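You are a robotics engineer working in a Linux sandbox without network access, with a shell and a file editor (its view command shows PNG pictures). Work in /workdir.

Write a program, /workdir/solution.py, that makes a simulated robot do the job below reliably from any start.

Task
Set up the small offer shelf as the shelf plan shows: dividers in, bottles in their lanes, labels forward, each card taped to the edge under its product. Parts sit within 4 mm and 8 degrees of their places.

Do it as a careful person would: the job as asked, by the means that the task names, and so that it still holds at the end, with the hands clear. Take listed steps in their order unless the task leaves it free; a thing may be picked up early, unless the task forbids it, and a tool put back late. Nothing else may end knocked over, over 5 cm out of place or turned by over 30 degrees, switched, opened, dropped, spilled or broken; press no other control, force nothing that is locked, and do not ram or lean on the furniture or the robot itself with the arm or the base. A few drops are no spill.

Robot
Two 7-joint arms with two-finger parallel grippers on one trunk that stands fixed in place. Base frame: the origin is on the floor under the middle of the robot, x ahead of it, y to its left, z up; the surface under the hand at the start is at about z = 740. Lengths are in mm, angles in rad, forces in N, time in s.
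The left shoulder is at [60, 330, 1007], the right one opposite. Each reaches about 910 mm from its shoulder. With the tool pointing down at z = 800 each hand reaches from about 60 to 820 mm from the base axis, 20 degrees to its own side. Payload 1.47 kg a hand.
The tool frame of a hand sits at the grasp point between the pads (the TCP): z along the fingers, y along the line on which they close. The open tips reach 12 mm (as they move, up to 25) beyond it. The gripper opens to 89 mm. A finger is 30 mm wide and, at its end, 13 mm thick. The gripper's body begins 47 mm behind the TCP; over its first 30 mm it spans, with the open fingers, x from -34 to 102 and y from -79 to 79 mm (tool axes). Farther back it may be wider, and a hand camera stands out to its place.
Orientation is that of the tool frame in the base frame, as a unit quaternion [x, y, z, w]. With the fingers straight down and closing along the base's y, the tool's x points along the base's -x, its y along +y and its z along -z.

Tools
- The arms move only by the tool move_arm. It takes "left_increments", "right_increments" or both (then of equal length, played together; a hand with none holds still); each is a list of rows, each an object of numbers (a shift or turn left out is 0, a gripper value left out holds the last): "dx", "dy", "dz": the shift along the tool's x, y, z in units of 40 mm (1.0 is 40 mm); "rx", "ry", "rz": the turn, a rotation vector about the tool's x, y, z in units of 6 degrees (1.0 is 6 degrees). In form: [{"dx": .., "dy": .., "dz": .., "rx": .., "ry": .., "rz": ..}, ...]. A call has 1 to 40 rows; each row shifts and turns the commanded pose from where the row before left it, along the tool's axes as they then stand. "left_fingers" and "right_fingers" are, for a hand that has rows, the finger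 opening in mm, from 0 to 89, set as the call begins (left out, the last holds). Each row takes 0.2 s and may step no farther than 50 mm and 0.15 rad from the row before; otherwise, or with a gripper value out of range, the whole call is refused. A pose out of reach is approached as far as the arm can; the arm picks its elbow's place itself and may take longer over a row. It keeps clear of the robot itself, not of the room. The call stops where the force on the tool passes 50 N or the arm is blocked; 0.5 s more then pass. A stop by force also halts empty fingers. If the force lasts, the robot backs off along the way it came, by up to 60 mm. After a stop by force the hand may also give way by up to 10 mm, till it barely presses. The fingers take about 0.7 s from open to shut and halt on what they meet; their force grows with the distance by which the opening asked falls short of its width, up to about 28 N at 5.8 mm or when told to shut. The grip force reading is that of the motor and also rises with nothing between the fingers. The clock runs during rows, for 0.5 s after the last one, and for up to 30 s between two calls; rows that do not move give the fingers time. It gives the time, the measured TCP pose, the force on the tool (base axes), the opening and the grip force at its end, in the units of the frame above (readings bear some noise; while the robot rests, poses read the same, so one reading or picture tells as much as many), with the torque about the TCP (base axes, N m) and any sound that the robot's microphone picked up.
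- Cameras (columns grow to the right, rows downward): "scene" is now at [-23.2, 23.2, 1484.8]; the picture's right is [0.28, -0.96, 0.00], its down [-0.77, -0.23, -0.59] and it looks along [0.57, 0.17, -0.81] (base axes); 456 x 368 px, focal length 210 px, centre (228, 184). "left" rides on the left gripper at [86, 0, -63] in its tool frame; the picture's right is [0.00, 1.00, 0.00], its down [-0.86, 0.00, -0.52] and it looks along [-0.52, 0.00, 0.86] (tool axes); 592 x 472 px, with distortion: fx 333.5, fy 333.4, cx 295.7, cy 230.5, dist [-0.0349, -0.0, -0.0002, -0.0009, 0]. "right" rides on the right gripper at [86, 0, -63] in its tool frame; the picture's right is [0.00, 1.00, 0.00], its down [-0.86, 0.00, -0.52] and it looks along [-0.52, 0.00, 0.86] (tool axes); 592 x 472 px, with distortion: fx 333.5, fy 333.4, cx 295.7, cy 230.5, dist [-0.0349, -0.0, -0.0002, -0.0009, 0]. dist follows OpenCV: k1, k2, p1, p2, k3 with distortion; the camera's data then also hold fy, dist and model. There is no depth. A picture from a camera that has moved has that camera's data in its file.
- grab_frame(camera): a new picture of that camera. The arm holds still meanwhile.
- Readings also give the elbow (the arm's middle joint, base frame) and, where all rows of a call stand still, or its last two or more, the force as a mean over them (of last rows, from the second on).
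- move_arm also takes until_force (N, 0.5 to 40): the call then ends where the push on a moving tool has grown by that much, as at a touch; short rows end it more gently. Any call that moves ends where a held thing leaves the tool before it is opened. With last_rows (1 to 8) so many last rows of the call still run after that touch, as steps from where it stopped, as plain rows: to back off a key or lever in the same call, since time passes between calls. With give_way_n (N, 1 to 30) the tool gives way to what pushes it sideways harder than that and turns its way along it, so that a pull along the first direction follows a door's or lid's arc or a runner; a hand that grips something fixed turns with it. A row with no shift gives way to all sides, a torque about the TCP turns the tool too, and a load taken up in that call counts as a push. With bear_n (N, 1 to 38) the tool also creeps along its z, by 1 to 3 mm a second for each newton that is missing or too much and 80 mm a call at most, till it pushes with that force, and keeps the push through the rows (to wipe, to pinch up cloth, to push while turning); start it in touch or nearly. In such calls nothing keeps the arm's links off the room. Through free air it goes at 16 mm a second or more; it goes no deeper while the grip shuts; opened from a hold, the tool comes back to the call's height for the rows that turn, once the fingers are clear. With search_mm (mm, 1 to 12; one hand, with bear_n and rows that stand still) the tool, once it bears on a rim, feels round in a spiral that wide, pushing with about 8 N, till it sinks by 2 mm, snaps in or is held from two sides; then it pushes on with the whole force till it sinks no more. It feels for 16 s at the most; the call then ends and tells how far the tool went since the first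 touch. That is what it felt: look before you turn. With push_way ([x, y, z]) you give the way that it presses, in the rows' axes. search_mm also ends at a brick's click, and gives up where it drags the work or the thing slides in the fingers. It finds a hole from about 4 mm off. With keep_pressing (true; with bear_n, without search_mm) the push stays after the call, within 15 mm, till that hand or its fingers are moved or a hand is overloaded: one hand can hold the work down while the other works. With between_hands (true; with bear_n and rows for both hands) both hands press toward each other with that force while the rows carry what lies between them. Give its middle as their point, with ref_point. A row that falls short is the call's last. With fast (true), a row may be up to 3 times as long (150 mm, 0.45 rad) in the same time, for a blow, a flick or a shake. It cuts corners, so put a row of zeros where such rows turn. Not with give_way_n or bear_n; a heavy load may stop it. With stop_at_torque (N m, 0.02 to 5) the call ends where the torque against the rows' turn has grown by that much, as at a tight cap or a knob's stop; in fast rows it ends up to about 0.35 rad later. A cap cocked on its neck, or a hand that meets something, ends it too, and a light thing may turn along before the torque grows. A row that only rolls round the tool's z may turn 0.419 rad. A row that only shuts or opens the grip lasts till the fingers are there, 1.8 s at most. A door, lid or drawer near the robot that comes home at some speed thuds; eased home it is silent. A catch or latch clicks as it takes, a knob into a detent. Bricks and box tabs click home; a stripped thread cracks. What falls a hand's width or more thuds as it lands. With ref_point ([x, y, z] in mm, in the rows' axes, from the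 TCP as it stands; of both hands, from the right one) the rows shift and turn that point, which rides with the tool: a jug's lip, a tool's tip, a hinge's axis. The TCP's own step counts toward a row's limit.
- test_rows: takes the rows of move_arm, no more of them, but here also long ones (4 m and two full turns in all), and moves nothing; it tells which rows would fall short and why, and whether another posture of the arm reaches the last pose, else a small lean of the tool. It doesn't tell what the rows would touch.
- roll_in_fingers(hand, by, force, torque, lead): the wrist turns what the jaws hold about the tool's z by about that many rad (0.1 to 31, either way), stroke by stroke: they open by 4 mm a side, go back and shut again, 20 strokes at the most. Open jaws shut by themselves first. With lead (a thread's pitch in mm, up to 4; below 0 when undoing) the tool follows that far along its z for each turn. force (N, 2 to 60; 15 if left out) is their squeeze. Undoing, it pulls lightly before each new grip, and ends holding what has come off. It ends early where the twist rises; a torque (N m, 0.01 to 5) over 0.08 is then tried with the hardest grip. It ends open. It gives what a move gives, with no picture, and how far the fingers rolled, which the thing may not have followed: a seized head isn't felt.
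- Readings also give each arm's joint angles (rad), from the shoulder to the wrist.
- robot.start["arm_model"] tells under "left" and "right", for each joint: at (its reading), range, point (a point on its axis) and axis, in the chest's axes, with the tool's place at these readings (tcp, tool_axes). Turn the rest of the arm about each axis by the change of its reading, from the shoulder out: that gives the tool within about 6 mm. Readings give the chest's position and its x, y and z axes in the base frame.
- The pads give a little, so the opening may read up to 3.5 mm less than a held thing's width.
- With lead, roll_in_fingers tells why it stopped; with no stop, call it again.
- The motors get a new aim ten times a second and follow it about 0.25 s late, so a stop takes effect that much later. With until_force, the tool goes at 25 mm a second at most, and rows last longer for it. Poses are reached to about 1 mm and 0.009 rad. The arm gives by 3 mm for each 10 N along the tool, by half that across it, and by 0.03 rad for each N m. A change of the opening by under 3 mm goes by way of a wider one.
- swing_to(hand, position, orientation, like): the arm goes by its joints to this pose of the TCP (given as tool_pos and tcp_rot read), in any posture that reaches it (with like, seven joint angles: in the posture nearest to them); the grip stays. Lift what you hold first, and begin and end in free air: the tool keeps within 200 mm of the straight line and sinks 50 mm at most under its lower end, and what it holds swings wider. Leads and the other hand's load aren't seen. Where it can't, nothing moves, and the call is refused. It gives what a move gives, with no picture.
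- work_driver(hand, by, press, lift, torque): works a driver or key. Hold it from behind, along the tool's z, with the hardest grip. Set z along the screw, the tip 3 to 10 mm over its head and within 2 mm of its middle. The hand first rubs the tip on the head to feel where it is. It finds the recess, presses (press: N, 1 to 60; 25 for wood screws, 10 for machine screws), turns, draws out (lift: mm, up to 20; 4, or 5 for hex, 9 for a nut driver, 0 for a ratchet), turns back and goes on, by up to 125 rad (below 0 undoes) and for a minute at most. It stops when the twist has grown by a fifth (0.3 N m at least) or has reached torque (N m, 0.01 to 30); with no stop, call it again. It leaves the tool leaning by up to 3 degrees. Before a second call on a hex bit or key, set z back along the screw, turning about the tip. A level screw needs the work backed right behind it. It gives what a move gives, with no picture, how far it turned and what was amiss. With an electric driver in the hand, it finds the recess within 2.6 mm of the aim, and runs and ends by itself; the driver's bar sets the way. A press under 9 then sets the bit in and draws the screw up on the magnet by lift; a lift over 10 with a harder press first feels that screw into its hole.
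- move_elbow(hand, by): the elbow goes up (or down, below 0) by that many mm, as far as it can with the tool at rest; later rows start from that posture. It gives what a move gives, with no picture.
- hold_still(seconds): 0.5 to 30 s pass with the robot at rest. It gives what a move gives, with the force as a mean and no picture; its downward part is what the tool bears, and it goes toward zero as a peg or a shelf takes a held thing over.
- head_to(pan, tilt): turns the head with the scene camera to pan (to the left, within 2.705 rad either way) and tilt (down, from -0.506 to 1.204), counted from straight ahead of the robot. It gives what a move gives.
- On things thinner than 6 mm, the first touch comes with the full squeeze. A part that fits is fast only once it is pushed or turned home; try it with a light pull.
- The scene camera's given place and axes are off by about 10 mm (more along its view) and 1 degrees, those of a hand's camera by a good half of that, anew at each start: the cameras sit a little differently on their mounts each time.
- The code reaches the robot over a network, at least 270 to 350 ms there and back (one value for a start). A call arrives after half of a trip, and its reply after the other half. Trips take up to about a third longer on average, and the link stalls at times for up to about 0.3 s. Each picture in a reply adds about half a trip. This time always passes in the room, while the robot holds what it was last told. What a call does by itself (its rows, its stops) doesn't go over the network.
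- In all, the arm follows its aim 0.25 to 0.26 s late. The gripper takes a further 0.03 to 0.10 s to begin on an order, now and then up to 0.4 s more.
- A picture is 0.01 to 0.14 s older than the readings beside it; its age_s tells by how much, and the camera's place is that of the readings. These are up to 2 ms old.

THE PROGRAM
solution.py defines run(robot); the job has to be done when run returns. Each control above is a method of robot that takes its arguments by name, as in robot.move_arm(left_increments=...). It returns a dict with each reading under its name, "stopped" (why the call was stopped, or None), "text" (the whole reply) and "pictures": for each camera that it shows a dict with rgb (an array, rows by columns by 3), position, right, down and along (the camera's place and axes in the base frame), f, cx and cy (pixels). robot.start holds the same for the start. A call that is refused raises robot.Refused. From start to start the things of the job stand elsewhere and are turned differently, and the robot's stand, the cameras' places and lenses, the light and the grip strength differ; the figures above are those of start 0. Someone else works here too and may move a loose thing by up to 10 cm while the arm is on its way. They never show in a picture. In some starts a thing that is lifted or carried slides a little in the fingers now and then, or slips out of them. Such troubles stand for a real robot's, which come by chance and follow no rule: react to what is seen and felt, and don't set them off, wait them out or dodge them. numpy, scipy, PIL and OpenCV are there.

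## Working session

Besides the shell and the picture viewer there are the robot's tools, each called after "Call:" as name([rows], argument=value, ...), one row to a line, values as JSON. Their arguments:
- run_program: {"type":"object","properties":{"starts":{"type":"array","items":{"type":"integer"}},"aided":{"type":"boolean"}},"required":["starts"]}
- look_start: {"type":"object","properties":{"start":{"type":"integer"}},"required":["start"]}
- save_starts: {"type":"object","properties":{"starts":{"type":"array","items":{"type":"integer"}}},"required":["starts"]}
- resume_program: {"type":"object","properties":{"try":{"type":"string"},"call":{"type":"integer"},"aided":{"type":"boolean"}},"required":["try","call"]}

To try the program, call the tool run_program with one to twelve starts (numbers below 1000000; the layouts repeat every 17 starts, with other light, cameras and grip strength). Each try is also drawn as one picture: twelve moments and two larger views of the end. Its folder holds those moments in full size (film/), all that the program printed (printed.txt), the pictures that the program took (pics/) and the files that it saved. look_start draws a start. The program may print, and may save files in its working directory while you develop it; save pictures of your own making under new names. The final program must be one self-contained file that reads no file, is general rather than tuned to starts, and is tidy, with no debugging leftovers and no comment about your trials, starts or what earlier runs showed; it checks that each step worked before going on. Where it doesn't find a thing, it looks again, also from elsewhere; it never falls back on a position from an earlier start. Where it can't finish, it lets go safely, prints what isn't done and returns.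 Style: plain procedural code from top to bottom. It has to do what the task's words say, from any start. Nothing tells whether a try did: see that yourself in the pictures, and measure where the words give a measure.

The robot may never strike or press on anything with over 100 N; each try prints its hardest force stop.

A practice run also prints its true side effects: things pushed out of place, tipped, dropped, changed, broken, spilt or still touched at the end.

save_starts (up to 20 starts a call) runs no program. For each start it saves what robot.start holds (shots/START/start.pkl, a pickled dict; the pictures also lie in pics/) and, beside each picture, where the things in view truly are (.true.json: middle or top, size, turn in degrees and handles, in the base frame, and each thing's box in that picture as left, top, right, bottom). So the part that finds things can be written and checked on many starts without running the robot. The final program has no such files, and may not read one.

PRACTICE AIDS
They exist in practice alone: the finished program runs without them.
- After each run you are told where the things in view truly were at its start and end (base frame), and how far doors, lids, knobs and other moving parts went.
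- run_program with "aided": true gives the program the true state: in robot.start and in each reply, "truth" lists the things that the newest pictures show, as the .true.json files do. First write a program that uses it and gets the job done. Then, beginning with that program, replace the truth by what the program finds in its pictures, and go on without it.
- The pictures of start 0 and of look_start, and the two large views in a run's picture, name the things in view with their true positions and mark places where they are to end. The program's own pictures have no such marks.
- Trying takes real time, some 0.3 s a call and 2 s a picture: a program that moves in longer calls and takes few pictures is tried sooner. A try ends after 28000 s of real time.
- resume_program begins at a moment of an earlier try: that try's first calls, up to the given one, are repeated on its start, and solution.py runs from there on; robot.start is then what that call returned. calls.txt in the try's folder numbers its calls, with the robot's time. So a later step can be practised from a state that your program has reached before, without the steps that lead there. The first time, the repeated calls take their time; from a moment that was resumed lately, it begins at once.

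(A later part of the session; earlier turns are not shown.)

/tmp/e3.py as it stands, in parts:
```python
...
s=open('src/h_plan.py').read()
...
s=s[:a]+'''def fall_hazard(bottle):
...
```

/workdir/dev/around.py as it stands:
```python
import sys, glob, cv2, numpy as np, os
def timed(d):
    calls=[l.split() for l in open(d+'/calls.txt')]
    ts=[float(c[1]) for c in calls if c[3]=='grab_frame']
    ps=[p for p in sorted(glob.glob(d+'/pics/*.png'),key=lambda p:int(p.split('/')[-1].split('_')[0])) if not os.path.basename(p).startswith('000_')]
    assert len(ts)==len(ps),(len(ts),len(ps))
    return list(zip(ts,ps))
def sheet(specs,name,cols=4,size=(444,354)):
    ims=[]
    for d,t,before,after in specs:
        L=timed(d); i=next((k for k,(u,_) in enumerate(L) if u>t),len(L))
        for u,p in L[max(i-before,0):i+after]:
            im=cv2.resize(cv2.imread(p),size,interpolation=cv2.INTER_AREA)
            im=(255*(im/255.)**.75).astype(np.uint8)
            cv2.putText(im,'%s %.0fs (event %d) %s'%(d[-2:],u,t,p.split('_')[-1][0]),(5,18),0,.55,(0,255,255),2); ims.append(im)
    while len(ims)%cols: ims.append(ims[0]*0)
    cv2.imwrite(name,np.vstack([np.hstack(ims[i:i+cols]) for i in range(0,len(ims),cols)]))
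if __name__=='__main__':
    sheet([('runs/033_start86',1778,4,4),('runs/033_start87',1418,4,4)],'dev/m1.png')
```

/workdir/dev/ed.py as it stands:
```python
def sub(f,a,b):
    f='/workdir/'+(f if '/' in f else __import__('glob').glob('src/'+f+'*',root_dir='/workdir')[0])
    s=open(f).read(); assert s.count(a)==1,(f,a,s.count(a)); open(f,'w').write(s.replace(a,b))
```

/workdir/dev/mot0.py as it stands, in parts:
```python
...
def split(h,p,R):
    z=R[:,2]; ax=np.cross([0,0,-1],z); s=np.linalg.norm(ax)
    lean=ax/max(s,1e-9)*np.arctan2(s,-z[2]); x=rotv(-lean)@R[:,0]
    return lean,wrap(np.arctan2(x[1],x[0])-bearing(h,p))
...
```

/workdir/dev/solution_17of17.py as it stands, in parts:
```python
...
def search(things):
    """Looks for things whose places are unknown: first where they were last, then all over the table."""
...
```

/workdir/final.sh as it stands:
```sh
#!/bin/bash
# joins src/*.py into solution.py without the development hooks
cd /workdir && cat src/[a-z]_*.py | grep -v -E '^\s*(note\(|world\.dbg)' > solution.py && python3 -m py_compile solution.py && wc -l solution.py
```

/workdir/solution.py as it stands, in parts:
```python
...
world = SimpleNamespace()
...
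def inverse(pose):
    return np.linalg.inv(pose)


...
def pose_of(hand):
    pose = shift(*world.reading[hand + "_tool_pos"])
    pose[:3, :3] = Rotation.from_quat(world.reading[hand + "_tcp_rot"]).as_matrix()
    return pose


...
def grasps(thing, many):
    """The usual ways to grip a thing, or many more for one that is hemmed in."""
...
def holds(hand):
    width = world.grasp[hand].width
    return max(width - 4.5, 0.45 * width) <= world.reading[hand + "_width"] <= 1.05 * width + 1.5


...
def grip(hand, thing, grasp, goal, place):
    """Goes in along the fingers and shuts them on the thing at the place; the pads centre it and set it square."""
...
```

```bash
cd /workdir; python3 - <<'EOF'
import sys; sys.path.insert(0,'dev')
from around import *
sheet([('runs/038_start96',1286,4,8),('runs/038_start96',1981,2,2)],'dev/m1.png')
EOF
awk '$2>1235 && $2<1300' runs/038_start96/calls.txt | tr '\n' ';'; echo; grep -h -B0 -E "card.*(not between|left the tool)" runs/*/printed.txt | head -20; grep -l -E "card is not between" runs/*/printed.txt; grep -n "^LIFT" solution.py; sed -n '/^def grasp_at/,/^def face_grasps/p' solution.py; sed -n '/^def reach_for/,/^def effort/p' solution.py; sed -n '/^def confirm/,/^def label_way/p' solution.py
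```

```text
410 1235.4 s move_arm;411 1237.6 s move_arm;412 1239.8 s move_arm;413 1240.1 s grab_frame;414 1240.6 s grab_frame;415 1243.5 s move_arm;416 1245.9 s move_arm;417 1246.2 s grab_frame;418 1246.7 s grab_frame;419 1256.4 s move_arm;420 1263.5 s move_arm;421 1263.8 s grab_frame;422 1272.6 s move_arm;423 1272.9 s grab_frame;424 1278.7 s move_arm;425 1280.5 s move_arm;426 1281.9 s move_arm;427 1283.3 s move_arm;428 1284.7 s move_arm;429 1286.5 s move_arm;430 1287.9 s move_arm;431 1290.3 s move_arm;432 1292.9 s move_arm;433 1296.4 s move_arm;434 1296.7 s grab_frame;
t=803 c345 v85 TROUBLE surface cleaner card the surface cleaner card is not between the fingers
--
RuntimeError: the surface cleaner card is not between the fingers
--
1778 s c604 v172: the toilet gel card is not between the fingers
--
1358 s: the surface cleaner card is not between the fingers
--
1286 s: the surface cleaner card is not between the fingers
runs/016_start5/printed.txt
runs/029_start59/printed.txt
runs/037_start93/printed.txt
runs/038_start96/printed.txt
1417:LIFT = {"bottle": 28.0, "divider": 45.0, "card": 28.0}
def grasp_at(pads, width, cost, play=24.0, felt=8.0, skew=0.0):
    """A grasp from the pose of the pads' middle, whose z points back along the fingers.

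    The fingers open by play beyond the width; the last felt mm of their tips find their room by touch.
    They come to a card turned by skew about its top edge, and set it square to themselves as they shut.
    """
    return SimpleNamespace(pose=pads @ shift(0, 0, 13) @ DOWN, width=width, cost=cost, play=play, felt=felt, skew=skew)


def face_grasps(offsets=(0,), leans=range(-40, 41, 10), depth=23):
def reach_for(hand, thing, place, grasp):
    """The tool's pose on a thing; a standing divider has play enough for a slight lean toward the shoulder."""
    pose = place @ turn(0, grasp.skew, 0) @ grasp.pose
    leaned = within_reach(hand, pose, (0, 0, 30), range(5), 640) if thing.kind == "divider" and stands(place) else None
    return pose if leaned is None else leaned


def effort(hand, thing, place, grasp, room, taking):
def confirm(thing, views, slack=None):
    """Corrects the thing's pose by new views of it; raises where the last of them does not show it there."""
    guesses = [thing.pose]
    if slack is None:
        guesses += ([thing.pose @ turn(0, 0, spin) for spin in (0.25, -0.25, 0.7, -0.7)] if thing.kind == "bottle"
                    else [thing.pose @ shift(x, 0, 0) for x in (3.5, -3.5, 7, -7)])
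    for used, least in ((thing.views + views, 0.5), (views, 0.72)):
        fit = best_fit(thing, used, guesses, slack_of(thing, thing.pose) if slack is None else slack, lead=0.02)
        if fit.agree[-1] >= least * fit.expected[-1]:
            thing.pose, thing.views = fit.pose, used[-2:]
            return
    raise RuntimeError(f"the {name_of(thing)} is not where it was")


def label_way(thing, pose, view):
```

View /workdir/dev/m1.png

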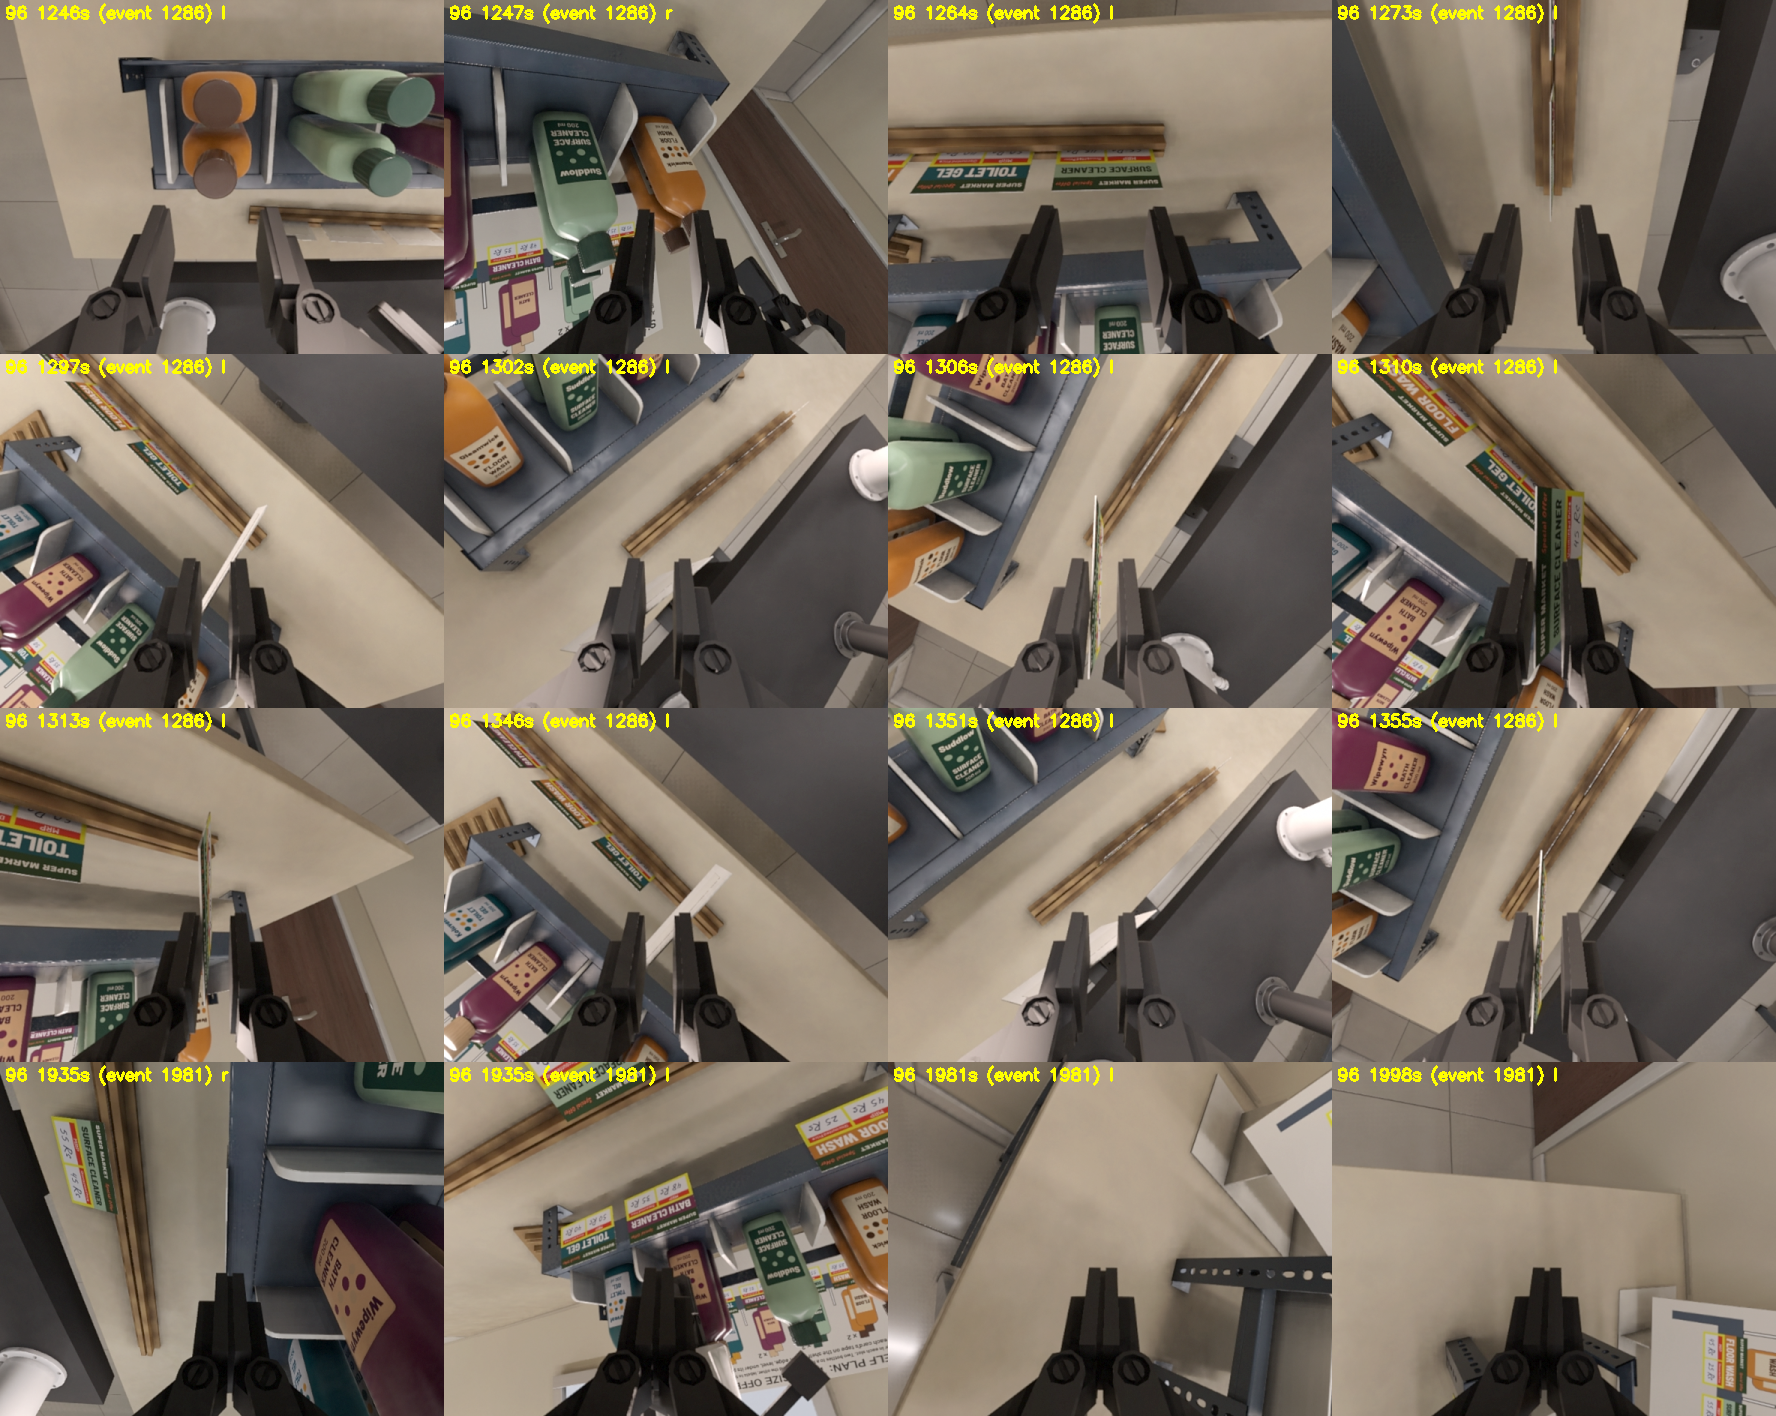

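```bash
cd /workdir; python3 - <<'EOF'
import glob,re,numpy as np
held=[];per=[]
for f in sorted(glob.glob('runs/0[23]*/moves.txt')):
    card=False; seq=[]
    for l in open(f):
        if l.startswith('## MOVE'):
            if seq: per.append((f,name,seq))
            card=' card' in l; seq=[]; name=l[8:30]
        m=re.search(r' ([lr]) (\d+) \[.*?\] w (-?[\d.]+)',l)
        if card and m: seq.append((m[1],float(m[3]),int(l.split()[0])))
    if seq: per.append((f,name,seq))
H=[];E=[];means=[]
for f,name,seq in per:
    i=next((k for k,s in enumerate(seq) if s[1]<3 and any(t[0]==s[0] and 9<t[1]<26 for t in seq[max(k-1,0):k])),None)
    if i is None: continue
    h=seq[i][0]; s=[x for x in seq[i:] if x[0]==h]
    j=next((k for k,x in enumerate(s) if x[1]>5),len(s))
    w=[x[1] for x in s[:j]]; e=[x[1] for x in s[j:] if x[1]<3][:10]
    H+=w;E+=e; means.append((np.mean(w),np.mean(e) if e else np.nan))
    if min(w)<.5 or (e and max(e)>.35): print(f[5:16],name,w,e)
print('held',len(H),np.mean(H),np.std(H),np.unique(H,return_counts=True))
print('empty',len(E),np.mean(E),np.std(E),np.unique(E,return_counts=True))
print(np.nanpercentile(means,[0,5,50,95,100],axis=0).round(2))
EOF
grep -n -B12 -A8 "TROUBLE the toilet gel card is not between" runs/029_start59/moves.txt | cut -c1-150
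```

```text
023_start20 toilet gel card [-158. [0.8, 0.8, 0.8, 0.8, 0.8, 0.8, 0.8, 0.8, 0.8, 0.8, 1.2, 1.2, 1.2, 0.6, 0.6] [0.4, 0.4, 0.4, 0.4, 0.4, 0.4, 0.4, 0.4, 0.4, 0.4]
026_start34 surface cleaner card [ [0.7, 0.7, 0.7, 0.7, 0.7, 0.7, 0.7, 0.7, 0.7, 0.7, 0.7] [0.4, 0.4, 0.4, 0.4, 0.4, 0.4, 0.4, 0.4, 0.4, 0.4]
029_start59 toilet gel card [-36.4 [0.0] []
030_start64 bath cleaner card [-13 [0.9, 0.9, 0.9, 0.9, 0.9, 0.9, 0.9, 0.9, 0.9, 0.9, 0.9, 0.9, 1.4, 1.4, 1.4, 1.4] [1.4, 0.6, 0.6, 0.6, 0.6, 0.6, 0.6, 0.6, 0.6, 0.6]
030_start69 toilet gel card [-131. [1.0, 1.0, 1.0, 1.0, 1.0, 1.0, 1.0, 1.0, 1.0, 1.2, 1.2, 1.2, 0.4, 0.4] [0.1, 0.1, 0.1, 0.1, 0.1, 0.1, 0.1, 0.1, 0.1, 0.1]
held 2417 0.8550268928423668 0.2086676048702481 (array([0. , 0.4, 0.5, 0.6, 0.7, 0.8, 0.9, 1. , 1.1, 1.2, 1.3, 1.4, 1.5,
       1.7, 1.9, 2.1]), array([  1,   2,  82, 251, 449, 563, 481, 193, 128, 123,  88,  44,   9,
         1,   1,   1]))
empty 1432 0.05900837988826815 0.10531872316606646 (array([0. , 0.1, 0.2, 0.3, 0.4, 0.6, 1.4]), array([920, 327,  95,  60,  20,   9,   1]))
[[0.   0.  ]
 [0.64 0.  ]
 [0.84 0.  ]
 [1.06 0.3 ]
 [1.24 0.68]]
757-595 pic v171 right ['look_from', 'look_at_face', 'view_face']
758-## v171 confirm toilet gel card 0.76 [55 92 51] [ 57 101  94] d [-0.59 -0.29  0.14] [-0.03 -0.5  -0.21] mid [ 484.17 -111.8   777.89]
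759-596 move_arm t=1763.3 r 16 [ 480.1 -110.7  888.1] w 24.5 F [0.8, -0.3, -0.2] q [0.5, 0.1, -0.0, 2.2, -0.0, 0.8, -0.9]  
760-597 pic v172 right ['take', 'move_thing', 'move_thing']
761-## v172 confirm toilet gel card 0.68 [86 44 49] [101  92  59] d [ 1.44 -0.23 -0.31] [-0.    2.01  0.43] mid [ 484.47 -112.09  777.62]
762-598 move_arm t=1768.4 r 5 [ 484.6 -111.8  839.9] w 24.5 F [0.6, -0.7, 0.1] q [0.5, 0.2, -0.0, 2.2, -0.0, 0.7, -0.9]  
763-599 move_arm t=1769.8 r 3 [ 484.6 -111.8  841.2] w 24.5 F [-0.3, 0.4, 0.3] q [0.5, 0.2, -0.0, 2.2, 0.0, 0.7, -1.0]  
764-600 move_arm t=1771.3 r 3 [ 483.4 -111.8  840.9] w 24.5 F [0.0, 1.0, -0.7] q [0.5, 0.2, -0.0, 2.2, -0.0, 0.7, -1.0]  
765-601 move_arm t=1773.0 r 5 [ 485.7 -111.6  828.2] w 24.5 F [-0.8, -0.6, 1.0] q [0.5, 0.2, -0.0, 2.2, -0.0, 0.7, -0.9] stopped in row 5 (right hand)
766-602 move_arm t=1774.5 r 3 [ 483.5 -112.4  830.4] w 24.5 F [0.3, 0.3, 0.4] q [0.5, 0.2, -0.0, 2.2, -0.0, 0.7, -0.9]  
767-603 move_arm t=1775.9 r 3 [ 483.7 -111.5  829.1] w 24.5 F [-0.1, 0.1, -1.3] q [0.5, 0.2, -0.0, 2.2, -0.0, 0.7, -1.0]  
768-604 move_arm t=1777.7 r 3 [ 485.6 -111.3  833.9] w 0.0 F [-0.1, -1.6, 7.7] q [0.5, 0.2, -0.0, 2.2, -0.0, 0.7, -1.0]  
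769:## TROUBLE the toilet gel card is not between the fingers
770-605 move_arm t=1779.6 r 2 [ 485.7 -111.   835.4] w 12.9 F [0.2, -1.8, 3.8] q [0.5, 0.2, -0.0, 2.2, -0.0, 0.7, -1.0]  
771-606 move_arm t=1782.1 r 8 [ 483.5 -111.6  889.6] w 12.9 F [-0.7, 0.3, 0.3] q [0.5, 0.1, 0.0, 2.2, -0.0, 0.9, -1.0]  
772-607 move_arm t=1784.7 r 9 [ 484.3 -111.6 1008.1] w 12.9 F [0.8, 0.2, 0.3] q [0.5, -0.0, 0.0, 1.9, -0.0, 1.2, -1.0]  
773-608 move_arm t=1788.1 r 12 [ 375.1 -151.3  994.3] w 12.9 F [0.0, 0.2, 0.3] q [0.6, -0.8, -0.2, 2.9, 0.3, 0.5, -1.8]  
774-609 pic v173 right ['look_from', 'look', 'look_round']
775-610 move_arm t=1792.0 r 12 [ 498.5  -68.5 1061.4] w 12.9 F [-0.7, 0.5, 0.3] q [0.5, -0.0, -0.0, 1.8, 0.2, 1.2, -0.9]  
776-611 pic v174 right ['look_from', 'look', 'look_round']
777-612 move_arm t=1796.4 r 14 [ 472.5 -210.7 1045.9] w 12.9 F [1.1, 0.4, -0.3] q [0.4, -0.5, -0.2, 2.5, 0.6, 0.7, -0.6]  
```

```bash
cd /workdir; cp -r src dev/src_038; python3 - <<'EOF'
import sys; sys.path.insert(0,'dev')
from ed import sub
sub('i_handle','''def holds(hand):
    width = world.grasp[hand].width
    return max(width - 4.5, 0.45 * width) <= world.reading[hand + "_width"] <= 1.05 * width + 1.5
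''','''def holds(hand, clearly=False):
    """Whether the opening fits the grasp. A card is little thicker than the reading's noise, so there may be doubt."""
    width = world.grasp[hand].width
    least = 0.25 if width < 2 and not clearly else max(width - 4.5, 0.45 * width)
    return least <= world.reading[hand + "_width"] <= 1.05 * width + 1.5
''')
sub('i_handle','''    set_fingers(hand, 0)
    off = inverse(place @ grasp.pose) @ pose_of(hand)
''','''    set_fingers(hand, 0)
    world.grasp[hand] = grasp
    for _ in range(2):
        if thing.kind == "card" and not holds(hand, clearly=True):
            set_fingers(hand, 5)
            set_fingers(hand, 0)
    off = inverse(place @ grasp.pose) @ pose_of(hand)
''')
sub('i_handle','''        set_fingers(hand, 0)
        if holds(hand):
            world.load[hand] = thing
''','''        set_fingers(hand, 0)
        if holds(hand, clearly=True):
            world.load[hand] = thing
''')
EOF
./final.sh; diff dev/solution_037.py solution.py; awk 'length>120' solution.py | wc -l
python3 - <<'EOF'
# the grip's logic with a stand-in for the robot, on given sequences of width readings
exec(open('/workdir/solution.py').read())
for seq in ([0.9],[0.4,0.8],[0.2,0.4,0.3],[0.0,0.1,0.0]):
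    it=iter(seq); calls=[]
    card=SimpleNamespace(kind='card',product='toilet gel',pose=np.eye(4))
    g=grasps(card,False)[0]; goal=g.pose
    world.snags=[]; world.aim={'left':goal}; world.load={'left':None}; world.grasp={'left':None}; world.reading={}
    glide=lambda *a,**k: None; settle=lambda *a,**k: None; pose_of=lambda h: goal
    def set_fingers(h,o): calls.append(o); world.reading['left_width']=o if o else next(it)
    try: grip('left',card,g,goal,np.eye(4)); r='held'
    except RuntimeError as e: r=e
    print(seq,calls,r, world.grasp['left'] is not g)
EOF
```

```text
2248 solution.py
1745c1745,1746
< def holds(hand):
---
> def holds(hand, clearly=False):
>     """Whether the opening fits the grasp. A card is little thicker than the reading's noise, so there may be doubt."""
1747c1748,1749
<     return max(width - 4.5, 0.45 * width) <= world.reading[hand + "_width"] <= 1.05 * width + 1.5
---
>     least = 0.25 if width < 2 and not clearly else max(width - 4.5, 0.45 * width)
>     return least <= world.reading[hand + "_width"] <= 1.05 * width + 1.5
1783a1786,1790
>     world.grasp[hand] = grasp
>     for _ in range(2):
>         if thing.kind == "card" and not holds(hand, clearly=True):
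>             set_fingers(hand, 5)
>             set_fingers(hand, 0)
1968c1975
<         if holds(hand):
---
>         if holds(hand, clearly=True):
0
[0.9] [0] held True
[0.4, 0.8] [0, 5, 0] held True
[0.2, 0.4, 0.3] [0, 5, 0, 5, 0] held True
[0.0, 0.1, 0.0] [0, 5, 0, 5, 0] the toilet gel card is not between the fingers True
```

Call:
run_program(starts=[98,99,100,101])

```text
start 98: the program ran to its end; ended at 1838 s after 671 calls; force stops 0; side effects: none; picture: runs/039_start98/film.png
truly, at the start (base frame, mm): shelf divider middle [294.0, -216.0, 775.0], turned -32.0 degrees; shelf divider middle [336.0, -242.0, 775.0], turned -32.0 degrees; shelf divider middle [379.0, -269.0, 775.0], turned -32.0 degrees; shelf divider middle [421.0, -295.0, 775.0], turned -32.0 degrees; shelf divider middle [464.0, -322.0, 775.0], turned -32.0 degrees; small floor wash bottle middle [589.0, 208.0, 817.0], turned 98.0 degrees; small floor wash bottle middle [661.0, 444.0, 816.0], turned -141.0 degrees; small surface cleaner bottle middle [340.0, 369.0, 816.0], turned 94.0 degrees; small surface cleaner bottle middle [559.0, 412.0, 816.0], turned -91.0 degrees; small bath cleaner bottle middle [385.0, 211.0, 816.0], turned 176.0 degrees; small bath cleaner bottle middle [439.0, 418.0, 816.0], turned 40.0 degrees; small toilet gel bottle middle [270.0, 368.0, 816.0], turned 134.0 degrees; small toilet gel bottle middle [675.0, 287.0, 816.0], turned -162.0 degrees; floor wash card middle [287.0, 32.0, 778.0], turned -89.0 degrees; surface cleaner card middle [281.0, 256.0, 778.0], turned -89.0 degrees; bath cleaner card middle [289.0, -80.0, 778.0], turned -89.0 degrees
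truly, at the end (base frame, mm): shelf divider middle [499.0, 92.0, 860.0], turned 90.0 degrees; shelf divider middle [499.0, 200.0, 860.0], turned 90.0 degrees; shelf divider middle [498.0, 308.0, 860.0], turned 90.0 degrees; shelf divider middle [499.0, -16.0, 860.0], turned -90.0 degrees; shelf divider middle [498.0, -122.0, 861.0], turned -90.0 degrees; small floor wash bottle middle [541.0, 254.0, 921.0], turned -90.0 degrees; small floor wash bottle middle [497.0, 255.0, 921.0], turned -90.0 degrees; small surface cleaner bottle middle [498.0, 146.0, 921.0], turned -90.0 degrees; small surface cleaner bottle middle [542.0, 147.0, 921.0], turned -90.0 degrees; small bath cleaner bottle middle [541.0, 39.0, 921.0], turned -90.0 degrees; small bath cleaner bottle middle [496.0, 36.0, 921.0], turned -89.0 degrees; small toilet gel bottle middle [497.0, -71.0, 921.0], turned -89.0 degrees; small toilet gel bottle middle [541.0, -71.0, 921.0], turned -90.0 degrees; floor wash card middle [420.0, 254.0, 819.0], turned -90.0 degrees; surface cleaner card middle [420.0, 145.0, 820.0], turned -90.0 degrees; bath cleaner card middle [420.0, 37.0, 819.0], turned -90.0 degrees
1228 s: a move was stopped: stopped in row 6 (left hand): the held thing left the tool; the commanded pose is now the measured one
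The shelf is set up.

start 99: the program ran to its end; ended at 2055 s after 756 calls; force stops 0; side effects: none; picture: runs/039_start99/film.png
truly, at the start (base frame, mm): shelf divider middle [494.0, -513.0, 775.0], turned 11.0 degrees; shelf divider middle [543.0, -503.0, 775.0], turned 11.0 degrees; shelf divider middle [592.0, -493.0, 775.0], turned 11.0 degrees; shelf divider middle [641.0, -483.0, 775.0], turned 11.0 degrees; shelf divider middle [690.0, -473.0, 775.0], turned 11.0 degrees; small floor wash bottle middle [427.0, 249.0, 816.0], turned -23.0 degrees; small floor wash bottle middle [549.0, 212.0, 816.0], turned 169.0 degrees; small surface cleaner bottle middle [620.0, 279.0, 816.0], turned 0.0 degrees; small surface cleaner bottle middle [678.0, 92.0, 816.0], turned 78.0 degrees; small bath cleaner bottle middle [430.0, 155.0, 816.0], turned -80.0 degrees; small bath cleaner bottle middle [433.0, 72.0, 816.0], turned -58.0 degrees; small toilet gel bottle middle [443.0, -97.0, 816.0], turned -13.0 degrees; small toilet gel bottle middle [684.0, 253.0, 816.0], turned 93.0 degrees; floor wash card middle [347.0, -188.0, 778.0], turned -94.0 degrees; surface cleaner card middle [363.0, 35.0, 778.0], turned -94.0 degrees; bath cleaner card middle [339.0, -300.0, 778.0], turned -94.0 degrees
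truly, at the end (base frame, mm): shelf divider middle [548.0, 0.0, 860.0], turned 90.0 degrees; shelf divider middle [549.0, 108.0, 860.0], turned 90.0 degrees; shelf divider middle [550.0, -108.0, 860.0], turned 90.0 degrees; shelf divider middle [549.0, -216.0, 860.0], turned 90.0 degrees; shelf divider middle [550.0, -324.0, 860.0], turned 90.0 degrees; small floor wash bottle middle [546.0, 54.0, 921.0], turned -89.0 degrees; small floor wash bottle middle [591.0, 54.0, 921.0], turned -90.0 degrees; small surface cleaner bottle middle [548.0, -56.0, 921.0], turned -89.0 degrees; small surface cleaner bottle middle [593.0, -54.0, 921.0], turned -90.0 degrees; small bath cleaner bottle middle [549.0, -163.0, 921.0], turned -90.0 degrees; small bath cleaner bottle middle [590.0, -161.0, 921.0], turned -90.0 degrees; small toilet gel bottle middle [593.0, -269.0, 921.0], turned -91.0 degrees; small toilet gel bottle middle [548.0, -271.0, 921.0], turned -90.0 degrees; floor wash card middle [469.0, 54.0, 820.0], turned -90.0 degrees; surface cleaner card middle [470.0, -55.0, 819.0], turned -90.0 degrees; bath cleaner card middle [470.0, -162.0, 820.0], turned -90.0 degrees
1162 s: a move was stopped: stopped in row 7 (right hand): the held thing left the tool; the commanded pose is now the measured one
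1410 s: a move was stopped: stopped in row 9 (left hand): the held thing left the tool; the commanded pose is now the measured one
The shelf is set up.

start 100: the program ran to its end; ended at 1633 s after 596 calls; force stops 0; side effects: none; picture: runs/039_start100/film.png
truly, at the start (base frame, mm): shelf divider middle [425.0, -432.0, 775.0], turned 22.0 degrees; shelf divider middle [471.0, -413.0, 775.0], turned 22.0 degrees; shelf divider middle [517.0, -394.0, 775.0], turned 22.0 degrees; shelf divider middle [564.0, -375.0, 775.0], turned 22.0 degrees; shelf divider middle [610.0, -356.0, 775.0], turned 22.0 degrees; small floor wash bottle middle [475.0, 93.0, 816.0], turned 49.0 degrees; small floor wash bottle middle [458.0, 427.0, 816.0], turned 176.0 degrees; small surface cleaner bottle middle [380.0, 405.0, 816.0], turned -22.0 degrees; small surface cleaner bottle middle [343.0, 274.0, 816.0], turned 53.0 degrees; small bath cleaner bottle middle [444.0, 321.0, 816.0], turned -163.0 degrees; small bath cleaner bottle middle [725.0, 236.0, 816.0], turned 168.0 degrees; small toilet gel bottle middle [532.0, 342.0, 816.0], turned -146.0 degrees; small toilet gel bottle middle [671.0, 392.0, 816.0], turned 46.0 degrees; floor wash card middle [369.0, -68.0, 778.0], turned -93.0 degrees; surface cleaner card middle [380.0, 155.0, 778.0], turned -93.0 degrees; bath cleaner card middle [363.0, -180.0, 778.0], turned -93.0 degrees
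truly, at the end (base frame, mm): shelf divider middle [598.0, -224.0, 860.0], turned 90.0 degrees; shelf divider middle [599.0, -116.0, 860.0], turned 90.0 degrees; shelf divider middle [599.0, -8.0, 860.0], turned 90.0 degrees; shelf divider middle [599.0, 100.0, 860.0], turned 90.0 degrees; shelf divider middle [598.0, 208.0, 860.0], turned -90.0 degrees; small floor wash bottle middle [642.0, 153.0, 921.0], turned -90.0 degrees; small floor wash bottle middle [597.0, 153.0, 921.0], turned -90.0 degrees; small surface cleaner bottle middle [598.0, 45.0, 921.0], turned -90.0 degrees; small surface cleaner bottle middle [641.0, 45.0, 921.0], turned -90.0 degrees; small bath cleaner bottle middle [598.0, -63.0, 921.0], turned -90.0 degrees; small bath cleaner bottle middle [643.0, -64.0, 921.0], turned -91.0 degrees; small toilet gel bottle middle [641.0, -171.0, 921.0], turned -90.0 degrees; small toilet gel bottle middle [599.0, -171.0, 921.0], turned -90.0 degrees; floor wash card middle [520.0, 152.0, 821.0], turned -90.0 degrees; surface cleaner card middle [520.0, 44.0, 820.0], turned -90.0 degrees; bath cleaner card middle [520.0, -63.0, 819.0], turned -90.0 degrees
The shelf is set up.

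start 101: the program ran to its end; ended at 1742 s after 615 calls; force stops 0; side effects: none; picture: runs/039_start101/film.png
truly, at the start (base frame, mm): shelf divider middle [582.0, -267.0, 775.0], turned -1.0 degrees; shelf divider middle [632.0, -267.0, 775.0], turned -1.0 degrees; shelf divider middle [682.0, -268.0, 775.0], turned -1.0 degrees; shelf divider middle [732.0, -268.0, 775.0], turned -1.0 degrees; shelf divider middle [782.0, -269.0, 775.0], turned -1.0 degrees; small floor wash bottle middle [417.0, 369.0, 816.0], turned 96.0 degrees; small floor wash bottle middle [769.0, 500.0, 816.0], turned 158.0 degrees; small surface cleaner bottle middle [493.0, 218.0, 816.0], turned 84.0 degrees; small surface cleaner bottle middle [811.0, 415.0, 816.0], turned 53.0 degrees; small bath cleaner bottle middle [714.0, 216.0, 816.0], turned -115.0 degrees; small bath cleaner bottle middle [701.0, 340.0, 816.0], turned -151.0 degrees; small toilet gel bottle middle [454.0, 447.0, 816.0], turned 109.0 degrees; small toilet gel bottle middle [551.0, 406.0, 816.0], turned -3.0 degrees; floor wash card middle [373.0, 4.0, 778.0], turned -96.0 degrees; surface cleaner card middle [396.0, 227.0, 778.0], turned -96.0 degrees; bath cleaner card middle [361.0, -108.0, 778.0], turned -96.0 degrees
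truly, at the end (base frame, mm): shelf divider middle [599.0, 308.0, 860.0], turned 90.0 degrees; shelf divider middle [598.0, 92.0, 860.0], turned 90.0 degrees; shelf divider middle [598.0, -16.0, 860.0], turned 90.0 degrees; shelf divider middle [599.0, 200.0, 860.0], turned -90.0 degrees; shelf divider middle [598.0, -124.0, 860.0], turned -90.0 degrees; small floor wash bottle middle [641.0, 252.0, 921.0], turned -90.0 degrees; small floor wash bottle middle [598.0, 254.0, 921.0], turned -91.0 degrees; small surface cleaner bottle middle [642.0, 145.0, 921.0], turned -90.0 degrees; small surface cleaner bottle middle [598.0, 146.0, 921.0], turned -91.0 degrees; small bath cleaner bottle middle [597.0, 39.0, 921.0], turned -90.0 degrees; small bath cleaner bottle middle [641.0, 36.0, 921.0], turned -91.0 degrees; small toilet gel bottle middle [597.0, -70.0, 921.0], turned -90.0 degrees; small toilet gel bottle middle [642.0, -69.0, 921.0], turned -91.0 degrees; floor wash card middle [520.0, 253.0, 820.0], turned -90.0 degrees; surface cleaner card middle [519.0, 147.0, 820.0], turned -90.0 degrees; bath cleaner card middle [520.0, 37.0, 820.0], turned -90.0 degrees
The shelf is set up.
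```

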